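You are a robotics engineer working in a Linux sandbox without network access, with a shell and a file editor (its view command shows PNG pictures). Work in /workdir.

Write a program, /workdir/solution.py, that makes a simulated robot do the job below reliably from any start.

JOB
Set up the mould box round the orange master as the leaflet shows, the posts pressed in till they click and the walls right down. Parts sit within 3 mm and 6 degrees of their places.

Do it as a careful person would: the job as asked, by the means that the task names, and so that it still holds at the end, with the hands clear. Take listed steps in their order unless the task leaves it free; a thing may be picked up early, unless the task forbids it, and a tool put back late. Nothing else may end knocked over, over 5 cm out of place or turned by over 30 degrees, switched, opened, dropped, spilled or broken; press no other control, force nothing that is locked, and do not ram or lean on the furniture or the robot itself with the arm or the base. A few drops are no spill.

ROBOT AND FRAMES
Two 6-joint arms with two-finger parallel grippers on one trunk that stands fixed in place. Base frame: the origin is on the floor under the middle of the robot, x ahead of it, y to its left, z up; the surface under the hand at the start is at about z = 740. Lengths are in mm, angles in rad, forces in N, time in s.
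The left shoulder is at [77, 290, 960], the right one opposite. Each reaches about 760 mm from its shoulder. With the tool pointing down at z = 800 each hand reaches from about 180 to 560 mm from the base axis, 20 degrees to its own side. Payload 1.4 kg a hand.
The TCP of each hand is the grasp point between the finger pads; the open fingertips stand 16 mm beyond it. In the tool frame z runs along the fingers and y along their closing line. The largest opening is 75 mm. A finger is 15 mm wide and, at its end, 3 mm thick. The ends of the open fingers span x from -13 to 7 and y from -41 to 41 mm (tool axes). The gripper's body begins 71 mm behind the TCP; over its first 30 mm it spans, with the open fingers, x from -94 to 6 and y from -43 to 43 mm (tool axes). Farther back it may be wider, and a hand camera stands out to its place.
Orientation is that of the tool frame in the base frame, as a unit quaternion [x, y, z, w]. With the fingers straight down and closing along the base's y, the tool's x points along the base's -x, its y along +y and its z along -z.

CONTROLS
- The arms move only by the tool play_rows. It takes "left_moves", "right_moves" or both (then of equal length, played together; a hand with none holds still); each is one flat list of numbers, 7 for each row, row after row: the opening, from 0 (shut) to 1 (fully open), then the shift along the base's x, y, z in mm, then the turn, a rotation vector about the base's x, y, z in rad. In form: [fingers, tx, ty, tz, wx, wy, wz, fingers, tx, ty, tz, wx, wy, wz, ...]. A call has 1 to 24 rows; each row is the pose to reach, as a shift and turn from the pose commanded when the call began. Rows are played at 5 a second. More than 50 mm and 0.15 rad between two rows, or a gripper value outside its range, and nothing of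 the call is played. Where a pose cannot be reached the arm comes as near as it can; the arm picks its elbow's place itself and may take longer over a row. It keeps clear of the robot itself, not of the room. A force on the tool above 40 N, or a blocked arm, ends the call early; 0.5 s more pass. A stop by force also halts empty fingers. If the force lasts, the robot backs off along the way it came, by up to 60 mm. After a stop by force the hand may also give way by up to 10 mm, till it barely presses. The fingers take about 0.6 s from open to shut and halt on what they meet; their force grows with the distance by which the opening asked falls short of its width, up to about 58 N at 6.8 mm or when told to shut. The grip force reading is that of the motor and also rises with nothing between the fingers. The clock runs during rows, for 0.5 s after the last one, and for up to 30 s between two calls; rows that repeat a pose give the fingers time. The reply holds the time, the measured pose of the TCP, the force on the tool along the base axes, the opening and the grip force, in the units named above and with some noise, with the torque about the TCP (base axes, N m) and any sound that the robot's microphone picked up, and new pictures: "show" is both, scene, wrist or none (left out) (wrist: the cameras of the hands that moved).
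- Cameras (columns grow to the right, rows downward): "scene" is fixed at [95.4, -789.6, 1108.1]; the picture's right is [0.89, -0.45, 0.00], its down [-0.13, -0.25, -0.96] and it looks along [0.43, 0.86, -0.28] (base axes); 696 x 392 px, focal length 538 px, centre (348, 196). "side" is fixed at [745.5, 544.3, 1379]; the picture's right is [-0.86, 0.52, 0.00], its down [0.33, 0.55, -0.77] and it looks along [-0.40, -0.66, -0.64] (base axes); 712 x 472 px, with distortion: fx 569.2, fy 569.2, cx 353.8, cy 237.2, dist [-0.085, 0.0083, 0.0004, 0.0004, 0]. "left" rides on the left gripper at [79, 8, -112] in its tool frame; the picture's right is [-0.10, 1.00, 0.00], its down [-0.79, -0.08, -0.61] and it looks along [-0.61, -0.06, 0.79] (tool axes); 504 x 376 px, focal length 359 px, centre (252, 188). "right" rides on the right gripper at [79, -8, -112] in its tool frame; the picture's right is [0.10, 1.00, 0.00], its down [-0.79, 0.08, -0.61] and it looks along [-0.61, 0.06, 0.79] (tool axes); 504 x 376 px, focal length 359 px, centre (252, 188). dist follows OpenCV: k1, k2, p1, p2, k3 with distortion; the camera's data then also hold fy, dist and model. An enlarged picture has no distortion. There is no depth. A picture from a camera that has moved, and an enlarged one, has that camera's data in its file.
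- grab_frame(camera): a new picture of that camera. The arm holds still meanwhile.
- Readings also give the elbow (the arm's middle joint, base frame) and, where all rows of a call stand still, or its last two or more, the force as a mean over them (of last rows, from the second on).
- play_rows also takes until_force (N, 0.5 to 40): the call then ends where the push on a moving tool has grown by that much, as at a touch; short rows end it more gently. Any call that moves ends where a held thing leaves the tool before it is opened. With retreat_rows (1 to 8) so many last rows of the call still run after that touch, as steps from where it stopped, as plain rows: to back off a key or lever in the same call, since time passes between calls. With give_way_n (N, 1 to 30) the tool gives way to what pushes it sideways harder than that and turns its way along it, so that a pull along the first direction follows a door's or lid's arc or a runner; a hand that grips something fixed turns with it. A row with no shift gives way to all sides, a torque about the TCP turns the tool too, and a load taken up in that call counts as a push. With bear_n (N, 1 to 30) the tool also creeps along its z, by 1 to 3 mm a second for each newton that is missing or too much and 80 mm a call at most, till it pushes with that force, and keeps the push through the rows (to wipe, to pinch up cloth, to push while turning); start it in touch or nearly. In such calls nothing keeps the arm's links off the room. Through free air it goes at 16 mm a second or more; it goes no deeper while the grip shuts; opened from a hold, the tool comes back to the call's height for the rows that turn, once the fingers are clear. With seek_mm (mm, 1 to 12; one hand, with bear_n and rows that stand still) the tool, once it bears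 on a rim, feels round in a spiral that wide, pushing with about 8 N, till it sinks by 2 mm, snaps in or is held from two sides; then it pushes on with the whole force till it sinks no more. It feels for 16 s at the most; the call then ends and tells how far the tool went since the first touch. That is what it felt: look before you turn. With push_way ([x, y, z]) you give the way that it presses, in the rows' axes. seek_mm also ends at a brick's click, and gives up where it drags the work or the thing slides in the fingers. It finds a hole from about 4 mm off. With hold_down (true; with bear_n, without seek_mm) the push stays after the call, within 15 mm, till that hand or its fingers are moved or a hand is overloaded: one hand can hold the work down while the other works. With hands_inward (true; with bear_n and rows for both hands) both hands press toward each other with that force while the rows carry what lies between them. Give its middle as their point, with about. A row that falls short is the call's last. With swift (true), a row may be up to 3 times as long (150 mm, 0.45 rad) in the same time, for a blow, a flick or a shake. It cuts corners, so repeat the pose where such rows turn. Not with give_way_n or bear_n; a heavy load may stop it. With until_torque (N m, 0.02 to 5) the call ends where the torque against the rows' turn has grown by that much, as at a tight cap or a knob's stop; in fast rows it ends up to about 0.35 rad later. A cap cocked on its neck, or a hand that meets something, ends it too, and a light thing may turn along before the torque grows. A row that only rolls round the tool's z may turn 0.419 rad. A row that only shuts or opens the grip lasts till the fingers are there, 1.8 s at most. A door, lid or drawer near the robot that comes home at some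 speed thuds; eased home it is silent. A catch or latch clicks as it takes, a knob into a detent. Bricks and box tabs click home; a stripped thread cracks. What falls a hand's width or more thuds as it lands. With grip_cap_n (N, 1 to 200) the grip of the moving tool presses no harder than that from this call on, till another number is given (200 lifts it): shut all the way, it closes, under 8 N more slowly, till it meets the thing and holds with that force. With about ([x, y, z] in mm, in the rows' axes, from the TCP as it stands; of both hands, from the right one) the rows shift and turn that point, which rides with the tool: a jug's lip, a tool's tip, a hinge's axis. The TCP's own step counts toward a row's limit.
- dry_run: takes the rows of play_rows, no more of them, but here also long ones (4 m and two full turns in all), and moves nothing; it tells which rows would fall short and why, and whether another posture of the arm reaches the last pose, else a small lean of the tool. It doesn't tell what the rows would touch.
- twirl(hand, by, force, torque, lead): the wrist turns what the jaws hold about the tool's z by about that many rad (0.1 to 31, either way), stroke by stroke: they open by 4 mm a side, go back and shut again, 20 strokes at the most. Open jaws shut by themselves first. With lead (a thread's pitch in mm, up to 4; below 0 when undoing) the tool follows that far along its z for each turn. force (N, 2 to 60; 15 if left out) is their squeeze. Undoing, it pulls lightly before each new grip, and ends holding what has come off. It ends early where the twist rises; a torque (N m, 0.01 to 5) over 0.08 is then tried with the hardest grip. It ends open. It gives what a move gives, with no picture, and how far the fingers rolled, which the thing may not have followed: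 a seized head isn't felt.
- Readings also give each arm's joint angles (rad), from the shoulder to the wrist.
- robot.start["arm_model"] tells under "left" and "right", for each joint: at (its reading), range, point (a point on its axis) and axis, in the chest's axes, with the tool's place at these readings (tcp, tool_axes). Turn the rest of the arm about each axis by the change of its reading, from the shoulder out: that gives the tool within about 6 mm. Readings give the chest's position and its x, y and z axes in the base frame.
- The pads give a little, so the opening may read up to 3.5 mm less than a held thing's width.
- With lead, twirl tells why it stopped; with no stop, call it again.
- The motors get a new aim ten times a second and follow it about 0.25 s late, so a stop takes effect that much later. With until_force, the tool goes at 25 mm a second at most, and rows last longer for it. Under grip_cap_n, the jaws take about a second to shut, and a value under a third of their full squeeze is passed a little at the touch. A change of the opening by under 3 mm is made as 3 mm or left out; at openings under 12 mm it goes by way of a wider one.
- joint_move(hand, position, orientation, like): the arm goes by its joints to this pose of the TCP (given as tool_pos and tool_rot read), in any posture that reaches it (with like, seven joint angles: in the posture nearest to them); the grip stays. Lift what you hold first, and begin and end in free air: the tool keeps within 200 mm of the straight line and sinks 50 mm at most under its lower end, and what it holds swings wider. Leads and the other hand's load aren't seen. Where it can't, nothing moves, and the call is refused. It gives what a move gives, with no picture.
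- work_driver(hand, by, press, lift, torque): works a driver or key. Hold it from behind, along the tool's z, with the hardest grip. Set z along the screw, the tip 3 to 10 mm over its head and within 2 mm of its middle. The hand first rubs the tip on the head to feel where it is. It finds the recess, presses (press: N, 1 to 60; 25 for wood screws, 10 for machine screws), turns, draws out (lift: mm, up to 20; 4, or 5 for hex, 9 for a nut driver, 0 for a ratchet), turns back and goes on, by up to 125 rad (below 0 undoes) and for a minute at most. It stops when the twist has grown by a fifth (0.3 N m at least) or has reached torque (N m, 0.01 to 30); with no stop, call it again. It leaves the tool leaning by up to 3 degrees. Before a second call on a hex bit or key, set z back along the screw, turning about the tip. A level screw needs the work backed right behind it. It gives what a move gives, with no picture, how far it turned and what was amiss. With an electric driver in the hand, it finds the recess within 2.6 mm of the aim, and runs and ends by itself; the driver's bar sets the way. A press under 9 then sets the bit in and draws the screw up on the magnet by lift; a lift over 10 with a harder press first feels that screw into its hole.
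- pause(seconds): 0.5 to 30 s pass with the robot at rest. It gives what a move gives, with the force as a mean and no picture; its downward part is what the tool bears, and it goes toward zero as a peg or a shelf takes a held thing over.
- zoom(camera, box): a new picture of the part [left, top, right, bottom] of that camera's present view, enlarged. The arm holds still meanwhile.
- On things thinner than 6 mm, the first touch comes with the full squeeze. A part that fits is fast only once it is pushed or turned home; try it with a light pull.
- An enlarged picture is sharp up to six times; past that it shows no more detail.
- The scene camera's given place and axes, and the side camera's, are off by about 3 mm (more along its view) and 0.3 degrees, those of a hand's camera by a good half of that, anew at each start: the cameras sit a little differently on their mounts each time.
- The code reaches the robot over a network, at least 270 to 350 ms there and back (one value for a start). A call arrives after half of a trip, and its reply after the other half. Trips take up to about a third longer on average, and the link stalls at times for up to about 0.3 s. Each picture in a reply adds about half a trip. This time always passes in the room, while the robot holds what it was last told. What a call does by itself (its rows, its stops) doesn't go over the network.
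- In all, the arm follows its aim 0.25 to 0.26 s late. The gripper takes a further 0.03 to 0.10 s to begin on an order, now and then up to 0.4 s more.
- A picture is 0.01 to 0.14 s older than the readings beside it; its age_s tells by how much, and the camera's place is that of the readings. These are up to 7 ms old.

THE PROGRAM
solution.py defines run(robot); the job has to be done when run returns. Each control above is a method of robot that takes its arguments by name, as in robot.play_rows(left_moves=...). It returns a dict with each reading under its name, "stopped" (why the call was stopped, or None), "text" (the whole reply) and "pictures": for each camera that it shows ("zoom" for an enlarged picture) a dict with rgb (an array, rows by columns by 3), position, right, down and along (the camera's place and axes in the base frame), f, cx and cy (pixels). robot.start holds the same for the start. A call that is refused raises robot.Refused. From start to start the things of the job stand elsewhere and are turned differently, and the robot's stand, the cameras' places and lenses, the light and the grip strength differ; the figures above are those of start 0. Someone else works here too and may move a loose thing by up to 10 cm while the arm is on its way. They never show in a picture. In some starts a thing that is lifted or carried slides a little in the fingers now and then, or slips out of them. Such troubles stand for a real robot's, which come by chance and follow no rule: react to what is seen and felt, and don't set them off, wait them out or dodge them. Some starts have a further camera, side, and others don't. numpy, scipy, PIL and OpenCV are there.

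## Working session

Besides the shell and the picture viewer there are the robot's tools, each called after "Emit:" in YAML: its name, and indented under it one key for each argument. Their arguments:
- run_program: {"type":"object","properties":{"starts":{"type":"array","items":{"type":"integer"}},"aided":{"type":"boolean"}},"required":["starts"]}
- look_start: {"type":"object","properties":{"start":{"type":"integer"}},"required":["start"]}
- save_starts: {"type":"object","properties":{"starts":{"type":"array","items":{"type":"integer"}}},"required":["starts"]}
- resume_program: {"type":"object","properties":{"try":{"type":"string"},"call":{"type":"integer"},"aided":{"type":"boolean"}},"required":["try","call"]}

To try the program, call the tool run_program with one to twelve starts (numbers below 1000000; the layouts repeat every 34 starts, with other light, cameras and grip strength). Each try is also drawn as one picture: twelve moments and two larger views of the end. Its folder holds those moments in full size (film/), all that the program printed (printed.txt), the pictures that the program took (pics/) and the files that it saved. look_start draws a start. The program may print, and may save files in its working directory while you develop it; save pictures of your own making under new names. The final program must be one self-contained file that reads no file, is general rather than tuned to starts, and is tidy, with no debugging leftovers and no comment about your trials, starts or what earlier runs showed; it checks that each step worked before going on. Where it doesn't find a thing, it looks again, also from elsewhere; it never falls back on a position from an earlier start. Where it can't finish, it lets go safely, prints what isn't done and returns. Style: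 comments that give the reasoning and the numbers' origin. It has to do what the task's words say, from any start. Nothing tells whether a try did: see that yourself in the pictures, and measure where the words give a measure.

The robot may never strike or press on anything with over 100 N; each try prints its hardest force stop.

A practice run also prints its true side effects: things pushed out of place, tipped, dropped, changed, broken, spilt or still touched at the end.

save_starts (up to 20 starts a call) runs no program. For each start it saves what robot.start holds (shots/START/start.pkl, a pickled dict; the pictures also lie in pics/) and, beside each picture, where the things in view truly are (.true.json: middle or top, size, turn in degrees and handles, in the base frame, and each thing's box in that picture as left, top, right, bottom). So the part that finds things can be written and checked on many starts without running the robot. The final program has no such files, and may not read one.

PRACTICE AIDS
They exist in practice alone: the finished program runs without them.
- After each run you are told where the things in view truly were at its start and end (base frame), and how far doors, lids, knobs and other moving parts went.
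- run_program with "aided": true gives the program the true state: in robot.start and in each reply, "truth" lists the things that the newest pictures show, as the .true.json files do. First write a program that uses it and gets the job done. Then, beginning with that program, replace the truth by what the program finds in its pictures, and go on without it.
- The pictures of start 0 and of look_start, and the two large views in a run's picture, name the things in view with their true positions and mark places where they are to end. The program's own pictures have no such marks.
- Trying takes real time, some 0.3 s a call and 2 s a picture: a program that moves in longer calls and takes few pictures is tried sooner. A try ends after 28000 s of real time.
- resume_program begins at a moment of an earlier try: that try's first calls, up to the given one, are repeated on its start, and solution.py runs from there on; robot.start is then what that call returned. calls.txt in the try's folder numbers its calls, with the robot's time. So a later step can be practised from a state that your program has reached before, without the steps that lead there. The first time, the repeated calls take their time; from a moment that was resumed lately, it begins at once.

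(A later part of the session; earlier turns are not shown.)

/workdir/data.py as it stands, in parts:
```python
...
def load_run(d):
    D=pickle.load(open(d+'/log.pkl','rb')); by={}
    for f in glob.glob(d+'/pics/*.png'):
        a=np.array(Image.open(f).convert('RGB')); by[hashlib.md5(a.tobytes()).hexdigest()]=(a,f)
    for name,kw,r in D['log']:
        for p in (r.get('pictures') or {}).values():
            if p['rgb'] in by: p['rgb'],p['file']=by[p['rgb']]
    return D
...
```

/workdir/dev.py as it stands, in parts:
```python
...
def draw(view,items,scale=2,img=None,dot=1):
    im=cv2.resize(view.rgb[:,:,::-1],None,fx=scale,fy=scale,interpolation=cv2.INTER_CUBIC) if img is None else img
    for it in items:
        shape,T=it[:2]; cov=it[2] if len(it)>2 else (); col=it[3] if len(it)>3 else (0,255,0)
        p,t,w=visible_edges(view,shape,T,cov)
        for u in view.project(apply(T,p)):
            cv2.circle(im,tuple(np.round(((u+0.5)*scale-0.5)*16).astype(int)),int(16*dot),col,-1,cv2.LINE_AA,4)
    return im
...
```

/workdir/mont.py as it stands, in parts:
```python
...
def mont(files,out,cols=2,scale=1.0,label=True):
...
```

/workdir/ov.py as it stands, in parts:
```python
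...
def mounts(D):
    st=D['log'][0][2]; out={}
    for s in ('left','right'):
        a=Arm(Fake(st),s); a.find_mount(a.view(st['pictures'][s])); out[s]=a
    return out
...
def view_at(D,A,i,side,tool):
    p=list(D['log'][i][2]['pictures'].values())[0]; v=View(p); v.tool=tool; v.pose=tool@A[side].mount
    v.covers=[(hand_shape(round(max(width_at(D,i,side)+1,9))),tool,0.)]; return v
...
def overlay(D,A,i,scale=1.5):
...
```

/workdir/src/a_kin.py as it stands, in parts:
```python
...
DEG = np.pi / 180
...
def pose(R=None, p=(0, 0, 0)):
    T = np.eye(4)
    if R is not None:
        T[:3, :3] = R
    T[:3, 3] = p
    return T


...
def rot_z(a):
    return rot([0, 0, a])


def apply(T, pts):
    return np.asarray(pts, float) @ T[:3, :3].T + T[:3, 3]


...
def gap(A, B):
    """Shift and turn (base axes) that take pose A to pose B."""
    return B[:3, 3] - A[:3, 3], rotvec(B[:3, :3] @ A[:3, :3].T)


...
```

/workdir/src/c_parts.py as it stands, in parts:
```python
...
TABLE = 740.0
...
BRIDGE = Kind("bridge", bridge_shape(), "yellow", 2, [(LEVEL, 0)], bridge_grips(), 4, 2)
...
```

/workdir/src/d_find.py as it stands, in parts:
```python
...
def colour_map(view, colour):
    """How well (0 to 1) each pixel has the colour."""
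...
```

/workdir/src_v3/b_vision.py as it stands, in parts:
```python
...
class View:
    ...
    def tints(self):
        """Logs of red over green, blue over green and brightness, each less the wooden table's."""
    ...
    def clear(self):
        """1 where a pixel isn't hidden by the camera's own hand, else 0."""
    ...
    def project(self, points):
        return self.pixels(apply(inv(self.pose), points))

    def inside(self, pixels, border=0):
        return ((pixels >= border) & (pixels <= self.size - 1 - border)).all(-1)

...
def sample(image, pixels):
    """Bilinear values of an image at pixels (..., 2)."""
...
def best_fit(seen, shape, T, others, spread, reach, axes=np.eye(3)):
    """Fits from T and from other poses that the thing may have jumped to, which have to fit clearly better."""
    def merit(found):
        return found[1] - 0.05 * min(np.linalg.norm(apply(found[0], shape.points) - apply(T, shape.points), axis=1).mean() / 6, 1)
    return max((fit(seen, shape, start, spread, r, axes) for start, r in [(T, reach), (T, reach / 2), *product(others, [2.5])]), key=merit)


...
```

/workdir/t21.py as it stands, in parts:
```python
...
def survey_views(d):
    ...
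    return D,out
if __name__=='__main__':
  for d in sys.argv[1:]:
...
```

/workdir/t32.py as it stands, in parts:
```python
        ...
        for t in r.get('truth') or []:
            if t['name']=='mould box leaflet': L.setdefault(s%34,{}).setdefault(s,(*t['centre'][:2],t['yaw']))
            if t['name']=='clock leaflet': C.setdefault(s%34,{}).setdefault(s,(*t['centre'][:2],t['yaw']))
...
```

```bash
cd /workdir; cat > t33.py <<'EOF'
from ov import *
D=load_run('runs/018_start64'); A=mounts(D); ims=[]
n=[n for n in D['notes'] if n[0]==800 and n[1]=='held'][0]
v=view_at(D,A,800,n[2],n[7])
T,s=best_fit([(v,[])],BRIDGE.shape,n[7]@n[5],[],(2,1,2,1,2,1),3,n[7][:3,:3]); print(s,gap(n[7]@n[5],T))
ims=[draw(v,[(BRIDGE.shape,U,v.covers)],1.3) for U in (T,n[7]@n[6])]
for i in (791,794): ims.append(overlay(D,A,i,1.3))
mont(ims,'pics/m.png',2)
EOF
python3 t33.py
```

```text
0.32722121646969643 (array([-0.07,  1.44,  0.59]), array([0.02, 0.  , 0.01]))
```

View /workdir/pics/m.png

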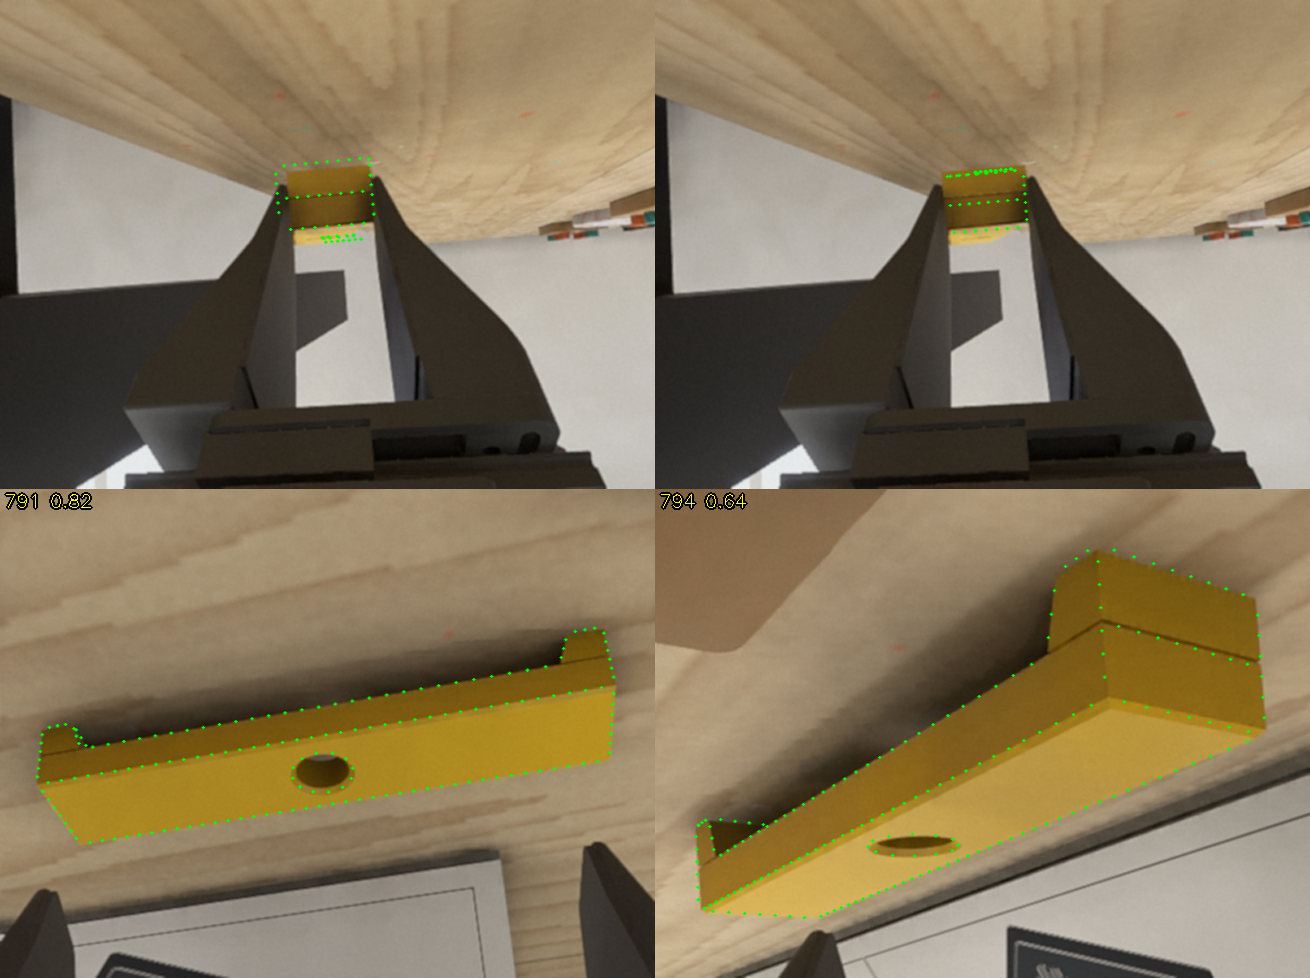

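```bash
cd /workdir; cat > t34.py <<'EOF'
# floor maps of the survey: wood / white
from t21 import *
from multiprocessing import Pool
XS,YS=np.arange(150,880,6),np.arange(-440,560,6)
FL=np.array([(x,y,TABLE) for x in XS for y in YS])
def one(d):
    D,V=survey_views(d); wood=np.zeros(len(FL),bool); white=wood.copy()
    for i,v,c in V:
        px=v.project(FL); ok=v.inside(px)&(sample(v.clear(),px)>.5)
        wood|=ok&(np.abs(sample(v.tints(),px))<[.08,.15,.6]).all(1); white|=ok&(sample(colour_map(v,'white'),px)>.5)
    tr=[t for n,kw,r in D['log'] for t in r.get('truth') or [] if t['name']=='mould box leaflet'][:1]
    return wood,white,tr
if __name__=='__main__':
    ds=sys.argv[1:]
    with Pool(2) as p: R=p.map(one,ds)
    pickle.dump(dict(zip(ds,R)),open('floors.pkl','wb')); ims=[]
    for d,(wood,white,tr) in zip(ds,R):
        im=np.zeros((len(FL),3),np.uint8); im[wood]=(60,120,160); im[white&~wood]=255; im[white&wood]=(160,160,60); im=im.reshape(len(XS),len(YS),3)
        for t in tr:
            P=apply(pose(rot_z(t['yaw']*DEG),t['centre']),np.linspace([-210,-96.5,0],[210,-96.5,0],25))
            for x,y,_ in P: im[min(int((x-150)/6),len(XS)-1),int((y+440)/6)]=(0,0,255)
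        im=cv2.resize(im[::-1,::-1],None,fx=1.5,fy=1.5,interpolation=0); cv2.putText(im,d[-2:],(3,175),0,.5,(0,255,0),1); ims.append(im)
    mont(ims,'pics/m.png',6)
EOF
export OMP_NUM_THREADS=1 OPENBLAS_NUM_THREADS=1; python3 t34.py runs/018* runs/016* runs/017_start9[35] runs/015_start75 runs/017_start76
```

```text
(no output)
```

View /workdir/pics/m.png

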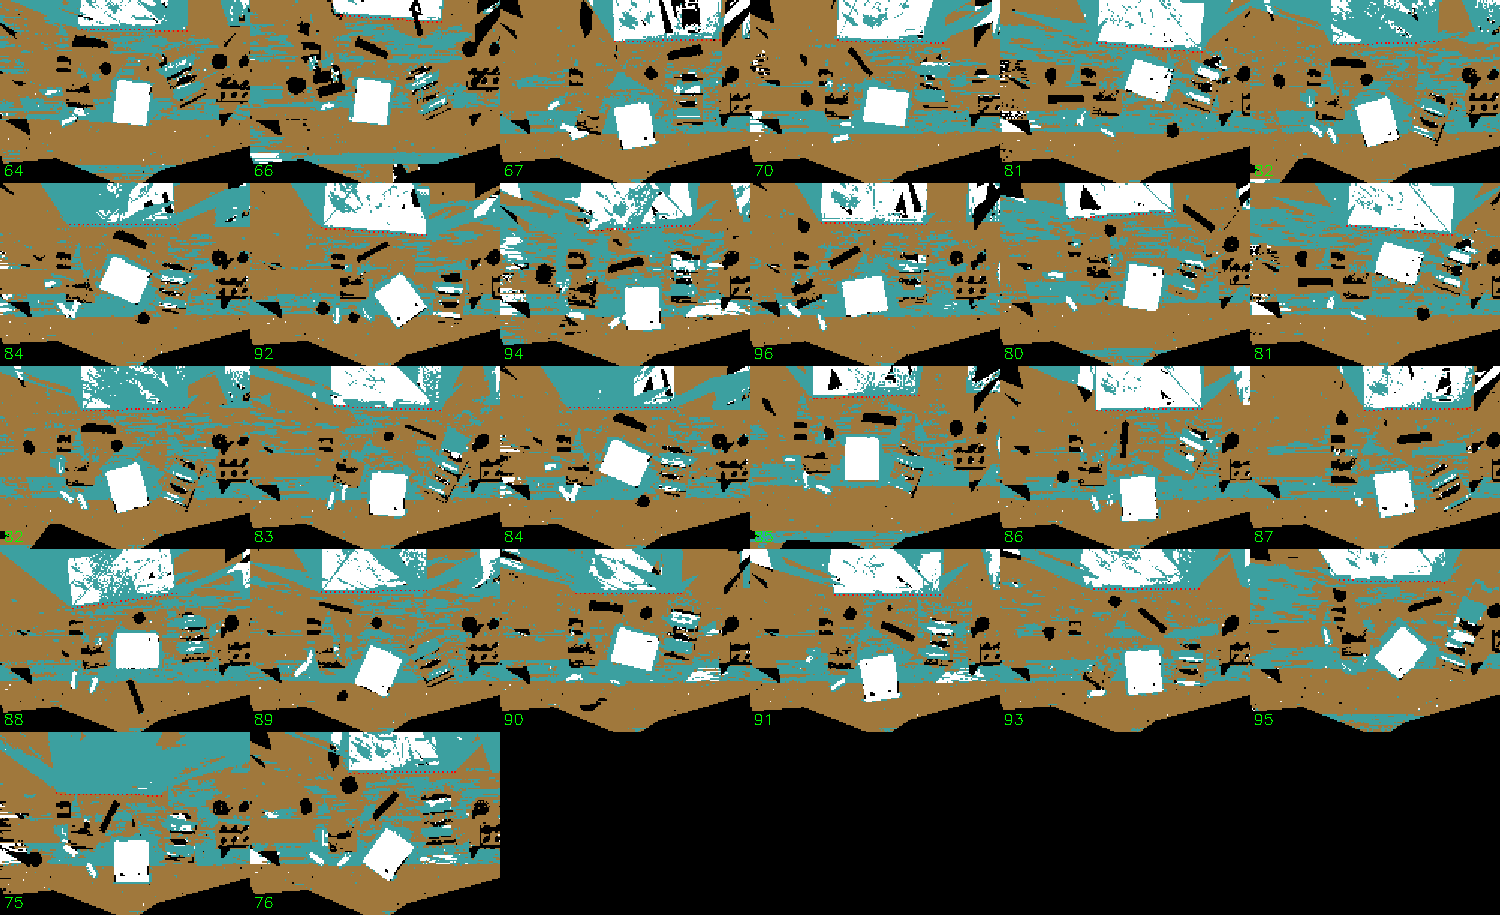

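```bash
cd /workdir && wc -l src/*.py && cat build.sh ed.py exp9.py
```

```text
   176 src/a_kin.py
   335 src/b_vision.py
   319 src/c_parts.py
   174 src/d_find.py
    53 src/dev_log.py
   269 src/e_plan.py
   268 src/f_arm.py
   392 src/g_scene.py
   466 src/h_job.py
  2452 total
#!/bin/sh
# build.sh [extra files...]: development build with the logging wrapper
cd /workdir && cat src/[a-z]_*.py "$@" src/dev_log.py > solution.py && python3 -m py_compile solution.py
def sub(f,a,b,n=1):
    f='/workdir/src/'+f; s=open(f).read(); assert s.count(a)>=1,(f,a); open(f,'w').write(s.replace(a,b) if n==0 else s.replace(a,b,n))
def cut(f,a,b,new):
    """replace from the start of a up to the start of b"""
    f='/workdir/src/'+f; s=open(f).read(); i=s.index(a); j=s.index(b,i+1) if b else len(s); open(f,'w').write(s[:i]+new+s[j:])
WALL_LIMIT = 2200
MISHAPS = 6
```

```bash
cd /workdir && cat src/a_kin.py src/b_vision.py
```

```text
from contextlib import suppress
from functools import lru_cache
from itertools import islice, product

import numpy as np
import cv2
from scipy.linalg import block_diag
from scipy.optimize import least_squares
from scipy.spatial import ConvexHull
from scipy.spatial.transform import Rotation

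UP = np.array([0.0, 0.0, 1.0])
DEG = np.pi / 180


# ---------------------------------------------------------------- poses (4 x 4, mm)

def pose(R=None, p=(0, 0, 0)):
    T = np.eye(4)
    if R is not None:
        T[:3, :3] = R
    T[:3, 3] = p
    return T


def inv(T):
    R = T[:3, :3].T
    return pose(R, -R @ T[:3, 3])


def rot(v):
    return cv2.Rodrigues(np.asarray(v, float))[0]


def rotvec(R):
    return Rotation.from_matrix(R).as_rotvec()


def rot_z(a):
    return rot([0, 0, a])


def apply(T, pts):
    return np.asarray(pts, float) @ T[:3, :3].T + T[:3, 3]


def shifted(T, d):
    return pose(T[:3, :3], T[:3, 3] + d)


def unit(v):
    v = np.asarray(v, float)
    return v / np.maximum(np.linalg.norm(v, axis=-1, keepdims=True), 1e-12)


def turn_between(a, b):
    """The least turn that takes one direction to another."""
    return unit(np.cross(a, b) + 1e-9) * np.arccos(np.clip(a @ b, -1, 1))


def wrap(a, period=2 * np.pi):
    return (a + period / 2) % period - period / 2


def gap(A, B):
    """Shift and turn (base axes) that take pose A to pose B."""
    return B[:3, 3] - A[:3, 3], rotvec(B[:3, :3] @ A[:3, :3].T)


def nudged(T, shift, turn):
    return pose(rot(turn) @ T[:3, :3], T[:3, 3] + shift)


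def between(A, B, s):
    shift, turn = gap(A, B)
    return nudged(A, s * shift, s * turn)


# ---------------------------------------------------------------- kinematics

class Kinematics:
    """Closed-form model of one arm: a swivel, three parallel pitch joints, wrist yaw and roll.

    The link lengths are those of robot.start["arm_model"], turned back to the straight posture.
    """
    SHOULDER_OUT, UPPER, FORE, WRIST = 20.0, 264.0, (245.0, 60.0), 74.0
    TCP = np.array([44.0, 0.0, 166.3])      # from the crossing of the last two axes, tool axes
    LEAST_BEND = 0.4                        # a straighter elbow adds 10 mm of reach and steers badly
    USED = [0, 1, 3, 4, 5, 6]               # the third of the seven readings is no joint
    HOME = np.array([0, 0.3, 1.56, 1.27, 1.57, 0])      # the hand straight down, ahead of its shoulder

    def __init__(self, start, side, gains=np.zeros(6)):
        model = start["arm_model"][side]
        self.sign = float(np.sign(model["axis"][0][2]))
        self.origin = self.shoulder = np.array([*model["point"][0][:2], model["point"][1][2]]) + np.round(start["chest position"])
        self.low, self.high = np.array(model["range"])[self.USED].T
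        # The true joint angles less their readings: in the home posture, and for each rad away from it.
        self.offsets, self.gains = np.zeros(6), gains
        self.home = self.forward(self.HOME)[:3, 3]

    def errors(self, q):
        return self.offsets + self.gains * (q - self.HOME)

    def set_offsets(self, offsets):
        """Measured on the robot: whatever the offsets, the TCP's place reads true in the home posture."""
        self.offsets, self.origin = offsets, self.shoulder
        self.origin = self.shoulder + self.home - self.forward(self.HOME)[:3, 3]

    def chain(self, q):
        """For joint angles (n, 6): tool poses (n, 4, 4), and a point and the direction of each axis."""
        q = np.atleast_2d(q + self.errors(q))
        n = len(q)
        az = self.sign * q[:, 0]
        out = np.stack([np.cos(az), np.sin(az), np.zeros(n)], 1)
        side = np.cross(UP, out)

        def pitched(a):
            c, s = np.cos(a)[:, None], np.sin(a)[:, None]
            return c * out - s * UP, s * out + c * UP

        shoulder = self.origin + self.SHOULDER_OUT * out
        elbow = shoulder + self.UPPER * pitched(q[:, 1])[1]
        ahead, above = pitched(q[:, 1] + q[:, 2] - np.pi / 2)
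        wrist = elbow + self.FORE[0] * ahead + self.FORE[1] * above
        ahead, above = pitched(q[:, 1] + q[:, 2] + q[:, 3] - np.pi / 2)
        cross = wrist + self.WRIST * ahead
        yaw = (-self.sign * (q[:, 4] - np.pi / 2))[:, None]
        z = np.cos(yaw) * ahead + np.sin(yaw) * side
        y0 = np.cross(above, z)
        roll = (self.sign * q[:, 5])[:, None]
        x = -np.cos(roll) * above + np.sin(roll) * y0
        T = np.tile(np.eye(4), (n, 1, 1))
        T[:, :3, :3] = np.stack([x, np.cross(z, x), z], 2)
        T[:, :3, 3] = cross + T[:, :3, :3] @ self.TCP
        points = np.stack([np.tile(self.origin, (n, 1)), shoulder, elbow, wrist, cross, cross], 1)
        axes = np.stack([np.tile(self.sign * UP, (n, 1)), side, side, side, -self.sign * above, self.sign * z], 1)
        return T, points, axes

    def forward(self, q):
        return self.chain(q)[0][0]

    def jacobian(self, q, point):
        """Shift (mm) and turn of a point that rides with the tool, per rad of each joint: (6, 6)."""
        _, points, axes = self.chain(q)
        return np.hstack([np.cross(axes[0], point - points[0]), axes[0]]).T

    def inverse(self, T):
        """Joint angles (n, 6), elbow up, and the least distance (rad) to a limit: below 0 if out of reach.

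        For a pose out of reach the angles are those of a near pose within the limits.
        """
        T = np.asarray(T).reshape(-1, 4, 4)
        R = T[:, :3, :3]
        w = T[:, :3, 3] - R @ self.TCP - self.origin
        az = np.arctan2(w[:, 1], w[:, 0])
        out = np.stack([np.cos(az), np.sin(az), np.zeros(len(T))], 1)
        side = np.cross(UP, out)
        x, z = R[:, :, 0], R[:, :, 2]
        yaw = np.arcsin(np.clip((z * side).sum(1), -1, 1))
        pitch = wrap(np.arctan2(-z[:, 2], (z * out).sum(1)) - 0.8) + 0.8
        above = np.sin(pitch)[:, None] * out + np.cos(pitch)[:, None] * UP
        roll = np.arctan2((x * np.cross(above, z)).sum(1), -(x * above).sum(1))
        r = np.hypot(w[:, 0], w[:, 1]) - self.SHOULDER_OUT - self.WRIST * np.cos(pitch)
        h = w[:, 2] + self.WRIST * np.sin(pitch)
        fore, kink = np.hypot(*self.FORE), np.arctan2(self.FORE[0], self.FORE[1])
        c = (r * r + h * h - self.UPPER ** 2 - fore ** 2) / (2 * self.UPPER * fore)
        least = self.LEAST_BEND + self.errors(self.LEAST_BEND - kink + np.pi / 2)[2]
        spare = np.where(c < 1, np.arccos(np.clip(c, -1, 1)), 1 - c) - least
        bend = np.maximum(spare, 0) + least
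        q2 = np.arctan2(r, h) - np.arctan2(fore * np.sin(bend), self.UPPER + fore * np.cos(bend))
        q3 = bend - kink + np.pi / 2
        q = np.stack([self.sign * az, q2, q3, pitch - q2 - q3 + np.pi / 2,
                      np.pi / 2 - self.sign * yaw, self.sign * roll], 1)
        q -= self.errors(q) / (1 + self.gains)
        margin = np.minimum(np.minimum(q - self.low, self.high - q).min(1), spare)
        return np.clip(q, self.low, self.high), margin


# ---------------------------------------------------------------- shapes

def box_corners(x, y, z):
    return np.array([[a, b, c] for a in x for b in y for c in z], float)


def ring(radius, z, n=20):
    a = np.arange(n) * 2 * np.pi / n
    return np.stack([radius * np.cos(a), radius * np.sin(a), np.full(n, float(z))], 1)


def rectangle(hx, hy, z, at=(0, 0)):
    return np.array([[-hx, -hy, z], [hx, -hy, z], [hx, hy, z], [-hx, hy, z]], float) + [*at, 0]


class Shape:
    """Convex solids, which hide and collide, and points on the edges that show in a picture."""

    def __init__(self):
        self.solids, self.corners, self.flanks = [], [], []
        self.points, self.tangents, self.weights = np.zeros((0, 3)), np.zeros((0, 3)), np.zeros(0)

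    def solid(self, corners):
        corners = np.asarray(corners, float)
        self.solids.append(np.unique(ConvexHull(corners).equations.round(5), axis=0))
        self.corners.append(corners)
        return self

    def add(self, points, tangents, weight):
        self.points = np.vstack([self.points, points])
        self.tangents = np.vstack([self.tangents, np.broadcast_to(tangents, np.shape(points))])
        self.weights = np.r_[self.weights, np.full(len(points), float(weight))]

    def line(self, a, b, step, trim=0.0, weight=1.0):
        a, b = np.array(a, float), np.array(b, float)
        t = unit(b - a)
        a, b = a + trim * t, b - trim * t
        n = max(1, int(round(np.linalg.norm(b - a) / step)))
        self.add(a + ((np.arange(n) + 0.5) / n)[:, None] * (b - a), t, weight)

    def loop(self, corners, step, trim=0.0, weight=1.0):
        for a, b in zip(corners, np.roll(corners, -1, 0)):
            self.line(a, b, step, trim, weight)

    def circle(self, radius, z, n, weight=1.0):
        points = ring(radius, z, n)
        self.add(points, unit(np.cross(UP, points)), weight)

    def flank(self, r0, z0, r1, z1, n, weight=1.0):
        """A cone about the z axis: its outline depends on where it is seen from."""
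        self.flanks.append((r0, z0, r1, z1, n, weight))

    def join(self, other, T):
        """Takes in another shape at pose T; a round one has to stand on the z axis."""
        for corners, planes in zip(other.corners, other.solids):
            self.corners.append(apply(T, corners))
            self.solids.append(planes @ inv(T))
        self.points, self.weights = np.vstack([self.points, apply(T, other.points)]), np.r_[self.weights, other.weights]
        self.tangents = np.vstack([self.tangents, other.tangents @ T[:3, :3].T])
        self.flanks += [(r0, z0 + T[2, 3], r1, z1 + T[2, 3], n, weight) for r0, z0, r1, z1, n, weight in other.flanks]

    def edges(self, eye):
        """Edge points, their directions and weights for an eye given in the shape's axes."""
        points, tangents, weights = [self.points], [self.tangents], [self.weights]
        for r0, z0, r1, z1, n, weight in self.flanks:
            c = (r0 + (r1 - r0) * (eye[2] - z0) / (z1 - z0)) / max(np.hypot(*eye[:2]), 1e-6)
            if abs(c) < 0.97:
                for a in np.arctan2(eye[1], eye[0]) + np.array([-1, 1]) * np.arccos(c):
                    p0, p1 = (np.array([r * np.cos(a), r * np.sin(a), z]) for r, z in ((r0, z0), (r1, z1)))
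                    points.append(p0 + ((np.arange(n) + 0.5) / n)[:, None] * (p1 - p0))
                    tangents.append(np.tile(unit(p1 - p0), (n, 1)))
                    weights.append(np.full(n, weight))
        return np.vstack(points), np.vstack(tangents), np.concatenate(weights)

    def hides(self, eye, points, grow):
        """Which of the points (shape's axes) lie behind or in the solids grown by `grow` mm."""
        hidden = np.zeros(len(points), bool)
        rays = points - eye
        for planes in self.solids:
            outside = planes[:, :3] @ eye + planes[:, 3] - grow
            rate = rays @ planes[:, :3].T
            t = -outside / np.where(np.abs(rate) < 1e-9, 1e-9, rate)
            enter = np.where(rate < 0, t, 0).max(1)
            hidden |= np.maximum(enter, 0) < np.minimum(np.where(rate >= 0, t, 1).min(1), 1)
        return hidden

    def distance(self, points):
        """Distance of the points (shape's axes) from the solids; never too large, below 0 inside."""
        return np.min([(points @ p[:, :3].T + p[:, 3]).max(-1) for p in self.solids], 0)


# ---------------------------------------------------------------- pictures

class View:
    """A picture without distortion, with the pose of its camera (x right, y down, z along)."""

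    def __init__(self, picture):
        self.f, self.centre = picture["f"], np.array([picture["cx"], picture["cy"]]) - 0.5
        rgb = np.ascontiguousarray(picture["rgb"])
        if picture.get("dist") is not None:
            K = np.array([[self.f, 0, self.centre[0]], [0, picture.get("fy", self.f), self.centre[1]], [0, 0, 1]])
            square = K.copy()
            square[1, 1] = self.f
            rgb = cv2.undistort(rgb, K, np.array(picture["dist"], float), None, square)
        self.rgb = rgb
        self.size = np.array(rgb.shape[1::-1])
        u, _, vt = np.linalg.svd(np.stack([picture["right"], picture["down"], picture["along"]], 1))
        self.pose = pose(u @ vt, picture["position"])
        self.blurred, self.maps, self.covers = {}, {}, []

    def smooth(self, sigma):
        if sigma not in self.blurred:
            # The root evens out the contrast of edges on dark and on bright things.
            level = np.sqrt(self.rgb.astype(np.float32) + 8) * 20
            self.blurred[sigma] = cv2.GaussianBlur(level, (0, 0), sigma)
        return self.blurred[sigma]

    def tints(self):
        """Logs of red over green, blue over green and brightness, each less the wooden table's."""
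        if "tints" not in self.maps:
            level = np.log(cv2.GaussianBlur(self.rgb.astype(np.float32), (0, 0), 1.0) + 4)
            tints = np.dstack([level[..., 0] - level[..., 1], level[..., 2] - level[..., 1], level.mean(2)])
            wood = ((tints > [-0.05, -0.7, 4.6]) & (tints < [0.4, -0.11, 6])).all(2)
            self.maps["tints"] = tints - np.median(tints[wood] if wood.any() else tints.reshape(-1, 3), 0)
        return self.maps["tints"]

    def clear(self):
        """1 where a pixel isn't hidden by the camera's own hand, else 0."""
        if "clear" not in self.maps:
            mask = np.ones(self.size[::-1], np.float32)
            for shape, place, _ in self.covers:
                for corners in shape.corners:
                    pixels = np.clip(self.project(apply(place, corners)), -9000, 9000)
                    cv2.fillConvexPoly(mask, cv2.convexHull(pixels.astype(np.int32)), 0)
            self.maps["clear"] = cv2.erode(mask, np.ones((5, 5)))
        return self.maps["clear"]

    def edge_map(self, blur):
        """For 8 directions of an edge's normal: how near (0 to 1) each pixel is to a clear edge, on a scale of `blur` px."""
        if blur not in self.maps:
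            level = self.smooth(1.0)
            gx, gy = (cv2.Sobel(level, -1, *order, ksize=1, scale=0.5) for order in ((1, 0), (0, 1)))
            xx, yy, xy = (gx * gx).sum(2), (gy * gy).sum(2), (gx * gy).sum(2)
            angle, slope = 0.5 * np.arctan2(2 * xy, xx - yy), np.sqrt((xx + yy + np.hypot(xx - yy, 2 * xy)) / 2)
            here, across = np.dstack(np.meshgrid(*map(np.arange, self.size))), np.dstack([np.cos(angle), np.sin(angle)])
            crest = (slope >= sample(slope, here + across)) & (slope >= sample(slope, here - across))
            strength = crest * slope ** 2 / (slope ** 2 + 5.0 ** 2)
            layers = [(strength * np.exp(-0.5 * (wrap(angle - k * np.pi / 8, np.pi) / 0.28) ** 2)).astype(np.float32) for k in range(8)]
            fall = np.exp(-0.5 * (np.arange(-2 * blur, 2 * blur + 1) / blur) ** 2)
            for axis in (1, 2):
                layers = np.max([w * np.roll(layers, k - 2 * blur, axis) for k, w in enumerate(fall.astype(np.float32))], 0)
            self.maps[blur] = layers
        return self.maps[blur]

    def move(self, correction):
        self.pose = correction @ self.pose
        self.covers = [(shape, correction @ T, margin) for shape, T, margin in self.covers]

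    def pixels(self, points):
        """Pixels of points given in the camera's axes."""
        return self.centre + self.f * points[..., :2] / np.maximum(points[..., 2:], 1.0)

    def project(self, points):
        return self.pixels(apply(inv(self.pose), points))

    def inside(self, pixels, border=0):
        return ((pixels >= border) & (pixels <= self.size - 1 - border)).all(-1)

    def on_level(self, pixels, z):
        """Where the rays through these pixels meet the height z."""
        rays = np.c_[(np.atleast_2d(pixels) - self.centre) / self.f, np.ones(len(np.atleast_2d(pixels)))] @ self.pose[:3, :3].T
        return self.pose[:3, 3] + rays * ((z - self.pose[2, 3]) / np.minimum(rays[:, 2], -1e-3))[:, None]


def sample(image, pixels):
    """Bilinear values of an image at pixels (..., 2)."""
    flat = pixels.reshape(-1, 2).astype(np.float32)
    padded = np.zeros((-(-max(len(flat), 1) // 1024) * 1024, 2), np.float32)
    padded[:len(flat)] = flat
    values = cv2.remap(image, padded.reshape(-1, 1024, 2), None, cv2.INTER_LINEAR, borderMode=cv2.BORDER_REPLICATE)
    return values.reshape(len(padded), -1)[:len(flat)].reshape(pixels.shape[:-1] + image.shape[2:])


def visible_edges(view, shape, T, covers=()):
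    """Edge points and directions (shape's axes) and weights that the view shows of a shape at pose T.

    `covers` lists (shape, pose, margin) of what may stand in the way.
    """
    eye = apply(inv(T), view.pose[:3, 3])
    points, tangents, weights = shape.edges(eye)
    world = apply(T, points)
    local = apply(inv(view.pose), world)
    keep = view.inside(view.pixels(local), 3) & (local[:, 2] > 20)
    keep &= np.abs((unit(points - eye) * tangents).sum(1)) < 0.985
    keep[keep] = ~shape.hides(eye, points[keep], -0.12)
    for other, place, margin in covers:
        back = inv(place)
        keep[keep] = ~other.hides(apply(back, view.pose[:3, 3]), apply(back, world[keep]), margin)
    return points[keep], tangents[keep], weights[keep]


def outline(view, T, points, tangents):
    """Camera-frame points, pixels and picture normals of edge points of a shape at pose T."""
    M = inv(view.pose) @ T
    local = apply(M, points)
    pixels = view.pixels(local)
    along = unit(view.pixels(local + 0.1 * tangents @ M[:3, :3].T) - pixels)
    return local, pixels, along[:, ::-1] * [1, -1]


def edge_candidates(view, pixels, normals, reach, sigma):
    """The colour steps within `reach` px along each normal: offsets and strengths (0 to 1), (n, 4) each."""
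    step = 0.5 * max(1.0, sigma)
    n = int(np.ceil(reach / step)) + 2
    across = np.arange(-n, n + 1) * step
    along = normals[:, ::-1] * [1, -1]
    grid = pixels[:, None, None] + across[None, :, None, None] * normals[:, None, None]
    grid = grid + (np.array([-1.5, 0, 1.5]) * max(1.0, sigma))[None, None, :, None] * along[:, None, None]
    colour = sample(view.smooth(sigma), grid)
    profile = colour.mean(2)
    slope = np.linalg.norm(profile[:, 2:] - profile[:, :-2], axis=2) / (2 * step)
    sideways = np.linalg.norm(colour[:, 2:-2, 2] - colour[:, 2:-2, 0], axis=2) / (3 * max(1.0, sigma))
    a, b, c = slope[:, :-2], slope[:, 1:-1], slope[:, 2:]
    # A step of 14 levels counts half; steps that run across the model's edge count nothing.
    height = np.maximum(b - 1.5 * sideways, 0) * np.hypot(sigma, 0.8) * 2.5
    strength = np.where((b >= a) & (b > c), height ** 2 / (height ** 2 + 14.0 ** 2), 0)
    strength *= view.inside(grid[:, 2:-2, 1], 1)
    offset = across[2:-2] + step * 0.5 * (a - c) / np.minimum(a - 2 * b + c, -1e-6)
    best = np.argsort(-strength - 1e-4 * height, 1)[:, :4]
    strength = np.take_along_axis(strength, best, 1)
    return np.where(strength > 0, np.take_along_axis(offset, best, 1), 0), strength


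def soft_match(offsets, strengths, predicted, width):
    """For each edge point the offset that the candidates agree on, and how well they support it."""
    weight = strengths * np.exp(-0.5 * ((offsets - predicted[:, None]) / width) ** 2)
    sharp = weight ** 2
    return (sharp * offsets).sum(1) / (sharp.sum(1) + 1e-30), weight.max(1)


def twist_rows(view, local, normals, pivot):
    """How far (px) each edge point moves along its normal per shift and turn (base axes) about `pivot`."""
    R = view.pose[:3, :3]
    push = np.c_[normals, -(normals * local[:, :2]).sum(1) / local[:, 2]] * (view.f / local[:, 2:]) @ R.T
    return np.c_[push, np.cross(apply(view.pose, local) - pivot, push)]


def shown(view, shape, T, covers):
    """The share of the edges that face the camera which lie in the picture and behind nothing."""
    eye = apply(inv(T), view.pose[:3, 3])
    points, _, weights = shape.edges(eye)
    return visible_edges(view, shape, T, [*view.covers, *covers])[2].sum() / weights[~shape.hides(eye, points, -0.12)].sum()


def doubt(pivot, spread, axes=np.eye(3)):
    """How far off something may be: shifts (mm) along `axes`, then turns (degrees) about them through the pivot."""
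    frame = np.kron(np.eye(2), axes)
    return pivot, frame @ np.diag((np.array(spread) * [1, 1, 1, DEG, DEG, DEG]) ** -2.0) @ frame.T


def fit_together(sights, doubts, reach):
    """Lays the edges of shapes on those of pictures, which are first sought within `reach` mm.

    A sight is (view, shape, pose, covers, the indices of the doubts that move the shape in that view).
    Gives a correction (4 x 4, base frame) for each doubt, and for each sight the share of its edges that were met.
    """
    def corrections():
        return [pose(rot(twist[3:]), pivot + twist[:3]) @ pose(None, -pivot) for (pivot, _), twist in zip(doubts, twists)]

    twists, prior = np.zeros((len(doubts), 6)), block_diag(*[information for _, information in doubts])
    scales = np.array([view.f / np.linalg.norm(apply(T, shape.points.mean(0)) - view.pose[:3, 3]) for view, shape, T, _, _ in sights])
    finest = np.maximum(2.0, 0.6 * scales)
    widest = np.maximum(reach * scales, finest)
    for spans in [*np.geomspace(widest, finest, 2 + int(2 * np.log(widest / finest).max())), finest]:
        terms, supports = {}, np.zeros(len(sights))
        for i, (view, shape, T, covers, indices) in enumerate(sights):
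            for k in indices:
                T = corrections()[k] @ T
            points, tangents, weights = visible_edges(view, shape, T, [*view.covers, *covers])
            if len(points) >= 12:
                local, pixels, normals = outline(view, T, points, tangents)
                rows = np.hstack([twist_rows(view, local, normals, pivot + twists[k, :3]) * (k in indices) for k, (pivot, _) in enumerate(doubts)])
                terms[i] = rows, weights, edge_candidates(view, pixels, normals, spans[i], max(0.7, round(min(spans[i] / 6, 3) * 2) / 2))
        step = np.zeros(twists.size)
        for narrowing in np.geomspace(0.6, 0.28, 4):
            information, pull = prior.copy(), -prior @ twists.ravel()
            for i, (rows, weights, candidates) in terms.items():
                found, agreed = soft_match(*candidates, rows @ step, narrowing * spans[i])
                # Neighbouring points err alike, so an outline is worth about 40 separate ones at most.
                trust = weights * agreed / (narrowing * spans[i]) ** 2 / max(1, weights.sum() / 40)
                information += rows.T @ (rows * trust[:, None])
                pull += rows.T @ (trust * found)
                supports[i] = (weights * agreed).sum() / weights.sum()
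            step = np.linalg.solve(information, pull)
        twists += step.reshape(-1, 6)
    return corrections(), supports


def fit(seen, shape, T, spread, reach, axes=np.eye(3)):
    """The pose near T at which a shape fits the pictures in `seen`, a list of (view, covers); and how well, in the mean."""
    sights = [(view, shape, T, covers, [0]) for view, covers in seen]
    corrections, supports = fit_together(sights, [doubt(apply(T, shape.points.mean(0)), spread, axes)], reach)
    return corrections[0] @ T, supports.mean()


def best_fit(seen, shape, T, others, spread, reach, axes=np.eye(3)):
    """Fits from T and from other poses that the thing may have jumped to, which have to fit clearly better."""
    def merit(found):
        return found[1] - 0.05 * min(np.linalg.norm(apply(found[0], shape.points) - apply(T, shape.points), axis=1).mean() / 6, 1)
    return max((fit(seen, shape, start, spread, r, axes) for start, r in [(T, reach), (T, reach / 2), *product(others, [2.5])]), key=merit)


def sweep(view, shape, poses, shifts, covers=(), most=4):
    """Tries each pose at many shifts, 2 mm apart, in a wide picture; gives those where most edges meet the picture's."""
    found = []
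    for T in poses:
        points, tangents, weights = visible_edges(view, shape, T, [*view.covers, *covers])
        if len(points) >= 12:
            some = np.searchsorted(np.cumsum(weights), (np.arange(150) + 0.5) / 150 * weights.sum())
            local, _, normals = outline(view, T, points[some], tangents[some])
            pixels = view.pixels(local + (shifts @ view.pose[:3, :3])[:, None])
            layer = np.round(np.arctan2(normals[:, 1], normals[:, 0]) / (np.pi / 8)) % 8
            edges = view.edge_map(int(np.clip(round(view.f / np.median(local[:, 2])), 1, 4))).reshape(-1, view.size[0])
            scores = (sample(edges, pixels + layer[:, None] * [0, view.size[1]]) * view.inside(pixels, 1)).mean(1)
            for _ in range(2):
                found.append((scores.max(), shifted(T, shifts[scores.argmax()])))
                scores[np.linalg.norm(shifts - shifts[scores.argmax()], axis=1) < 4.5] = 0
    return [T for _, T in sorted(found, key=lambda entry: -entry[0])[:most]]


def lattice(x, y, z):
    """Points 2 mm apart in a box of these half sizes."""
    return np.array(list(product(*(np.arange(-(half // 2) * 2, half + 0.1, 2.0) for half in (x, y, z)))))
```

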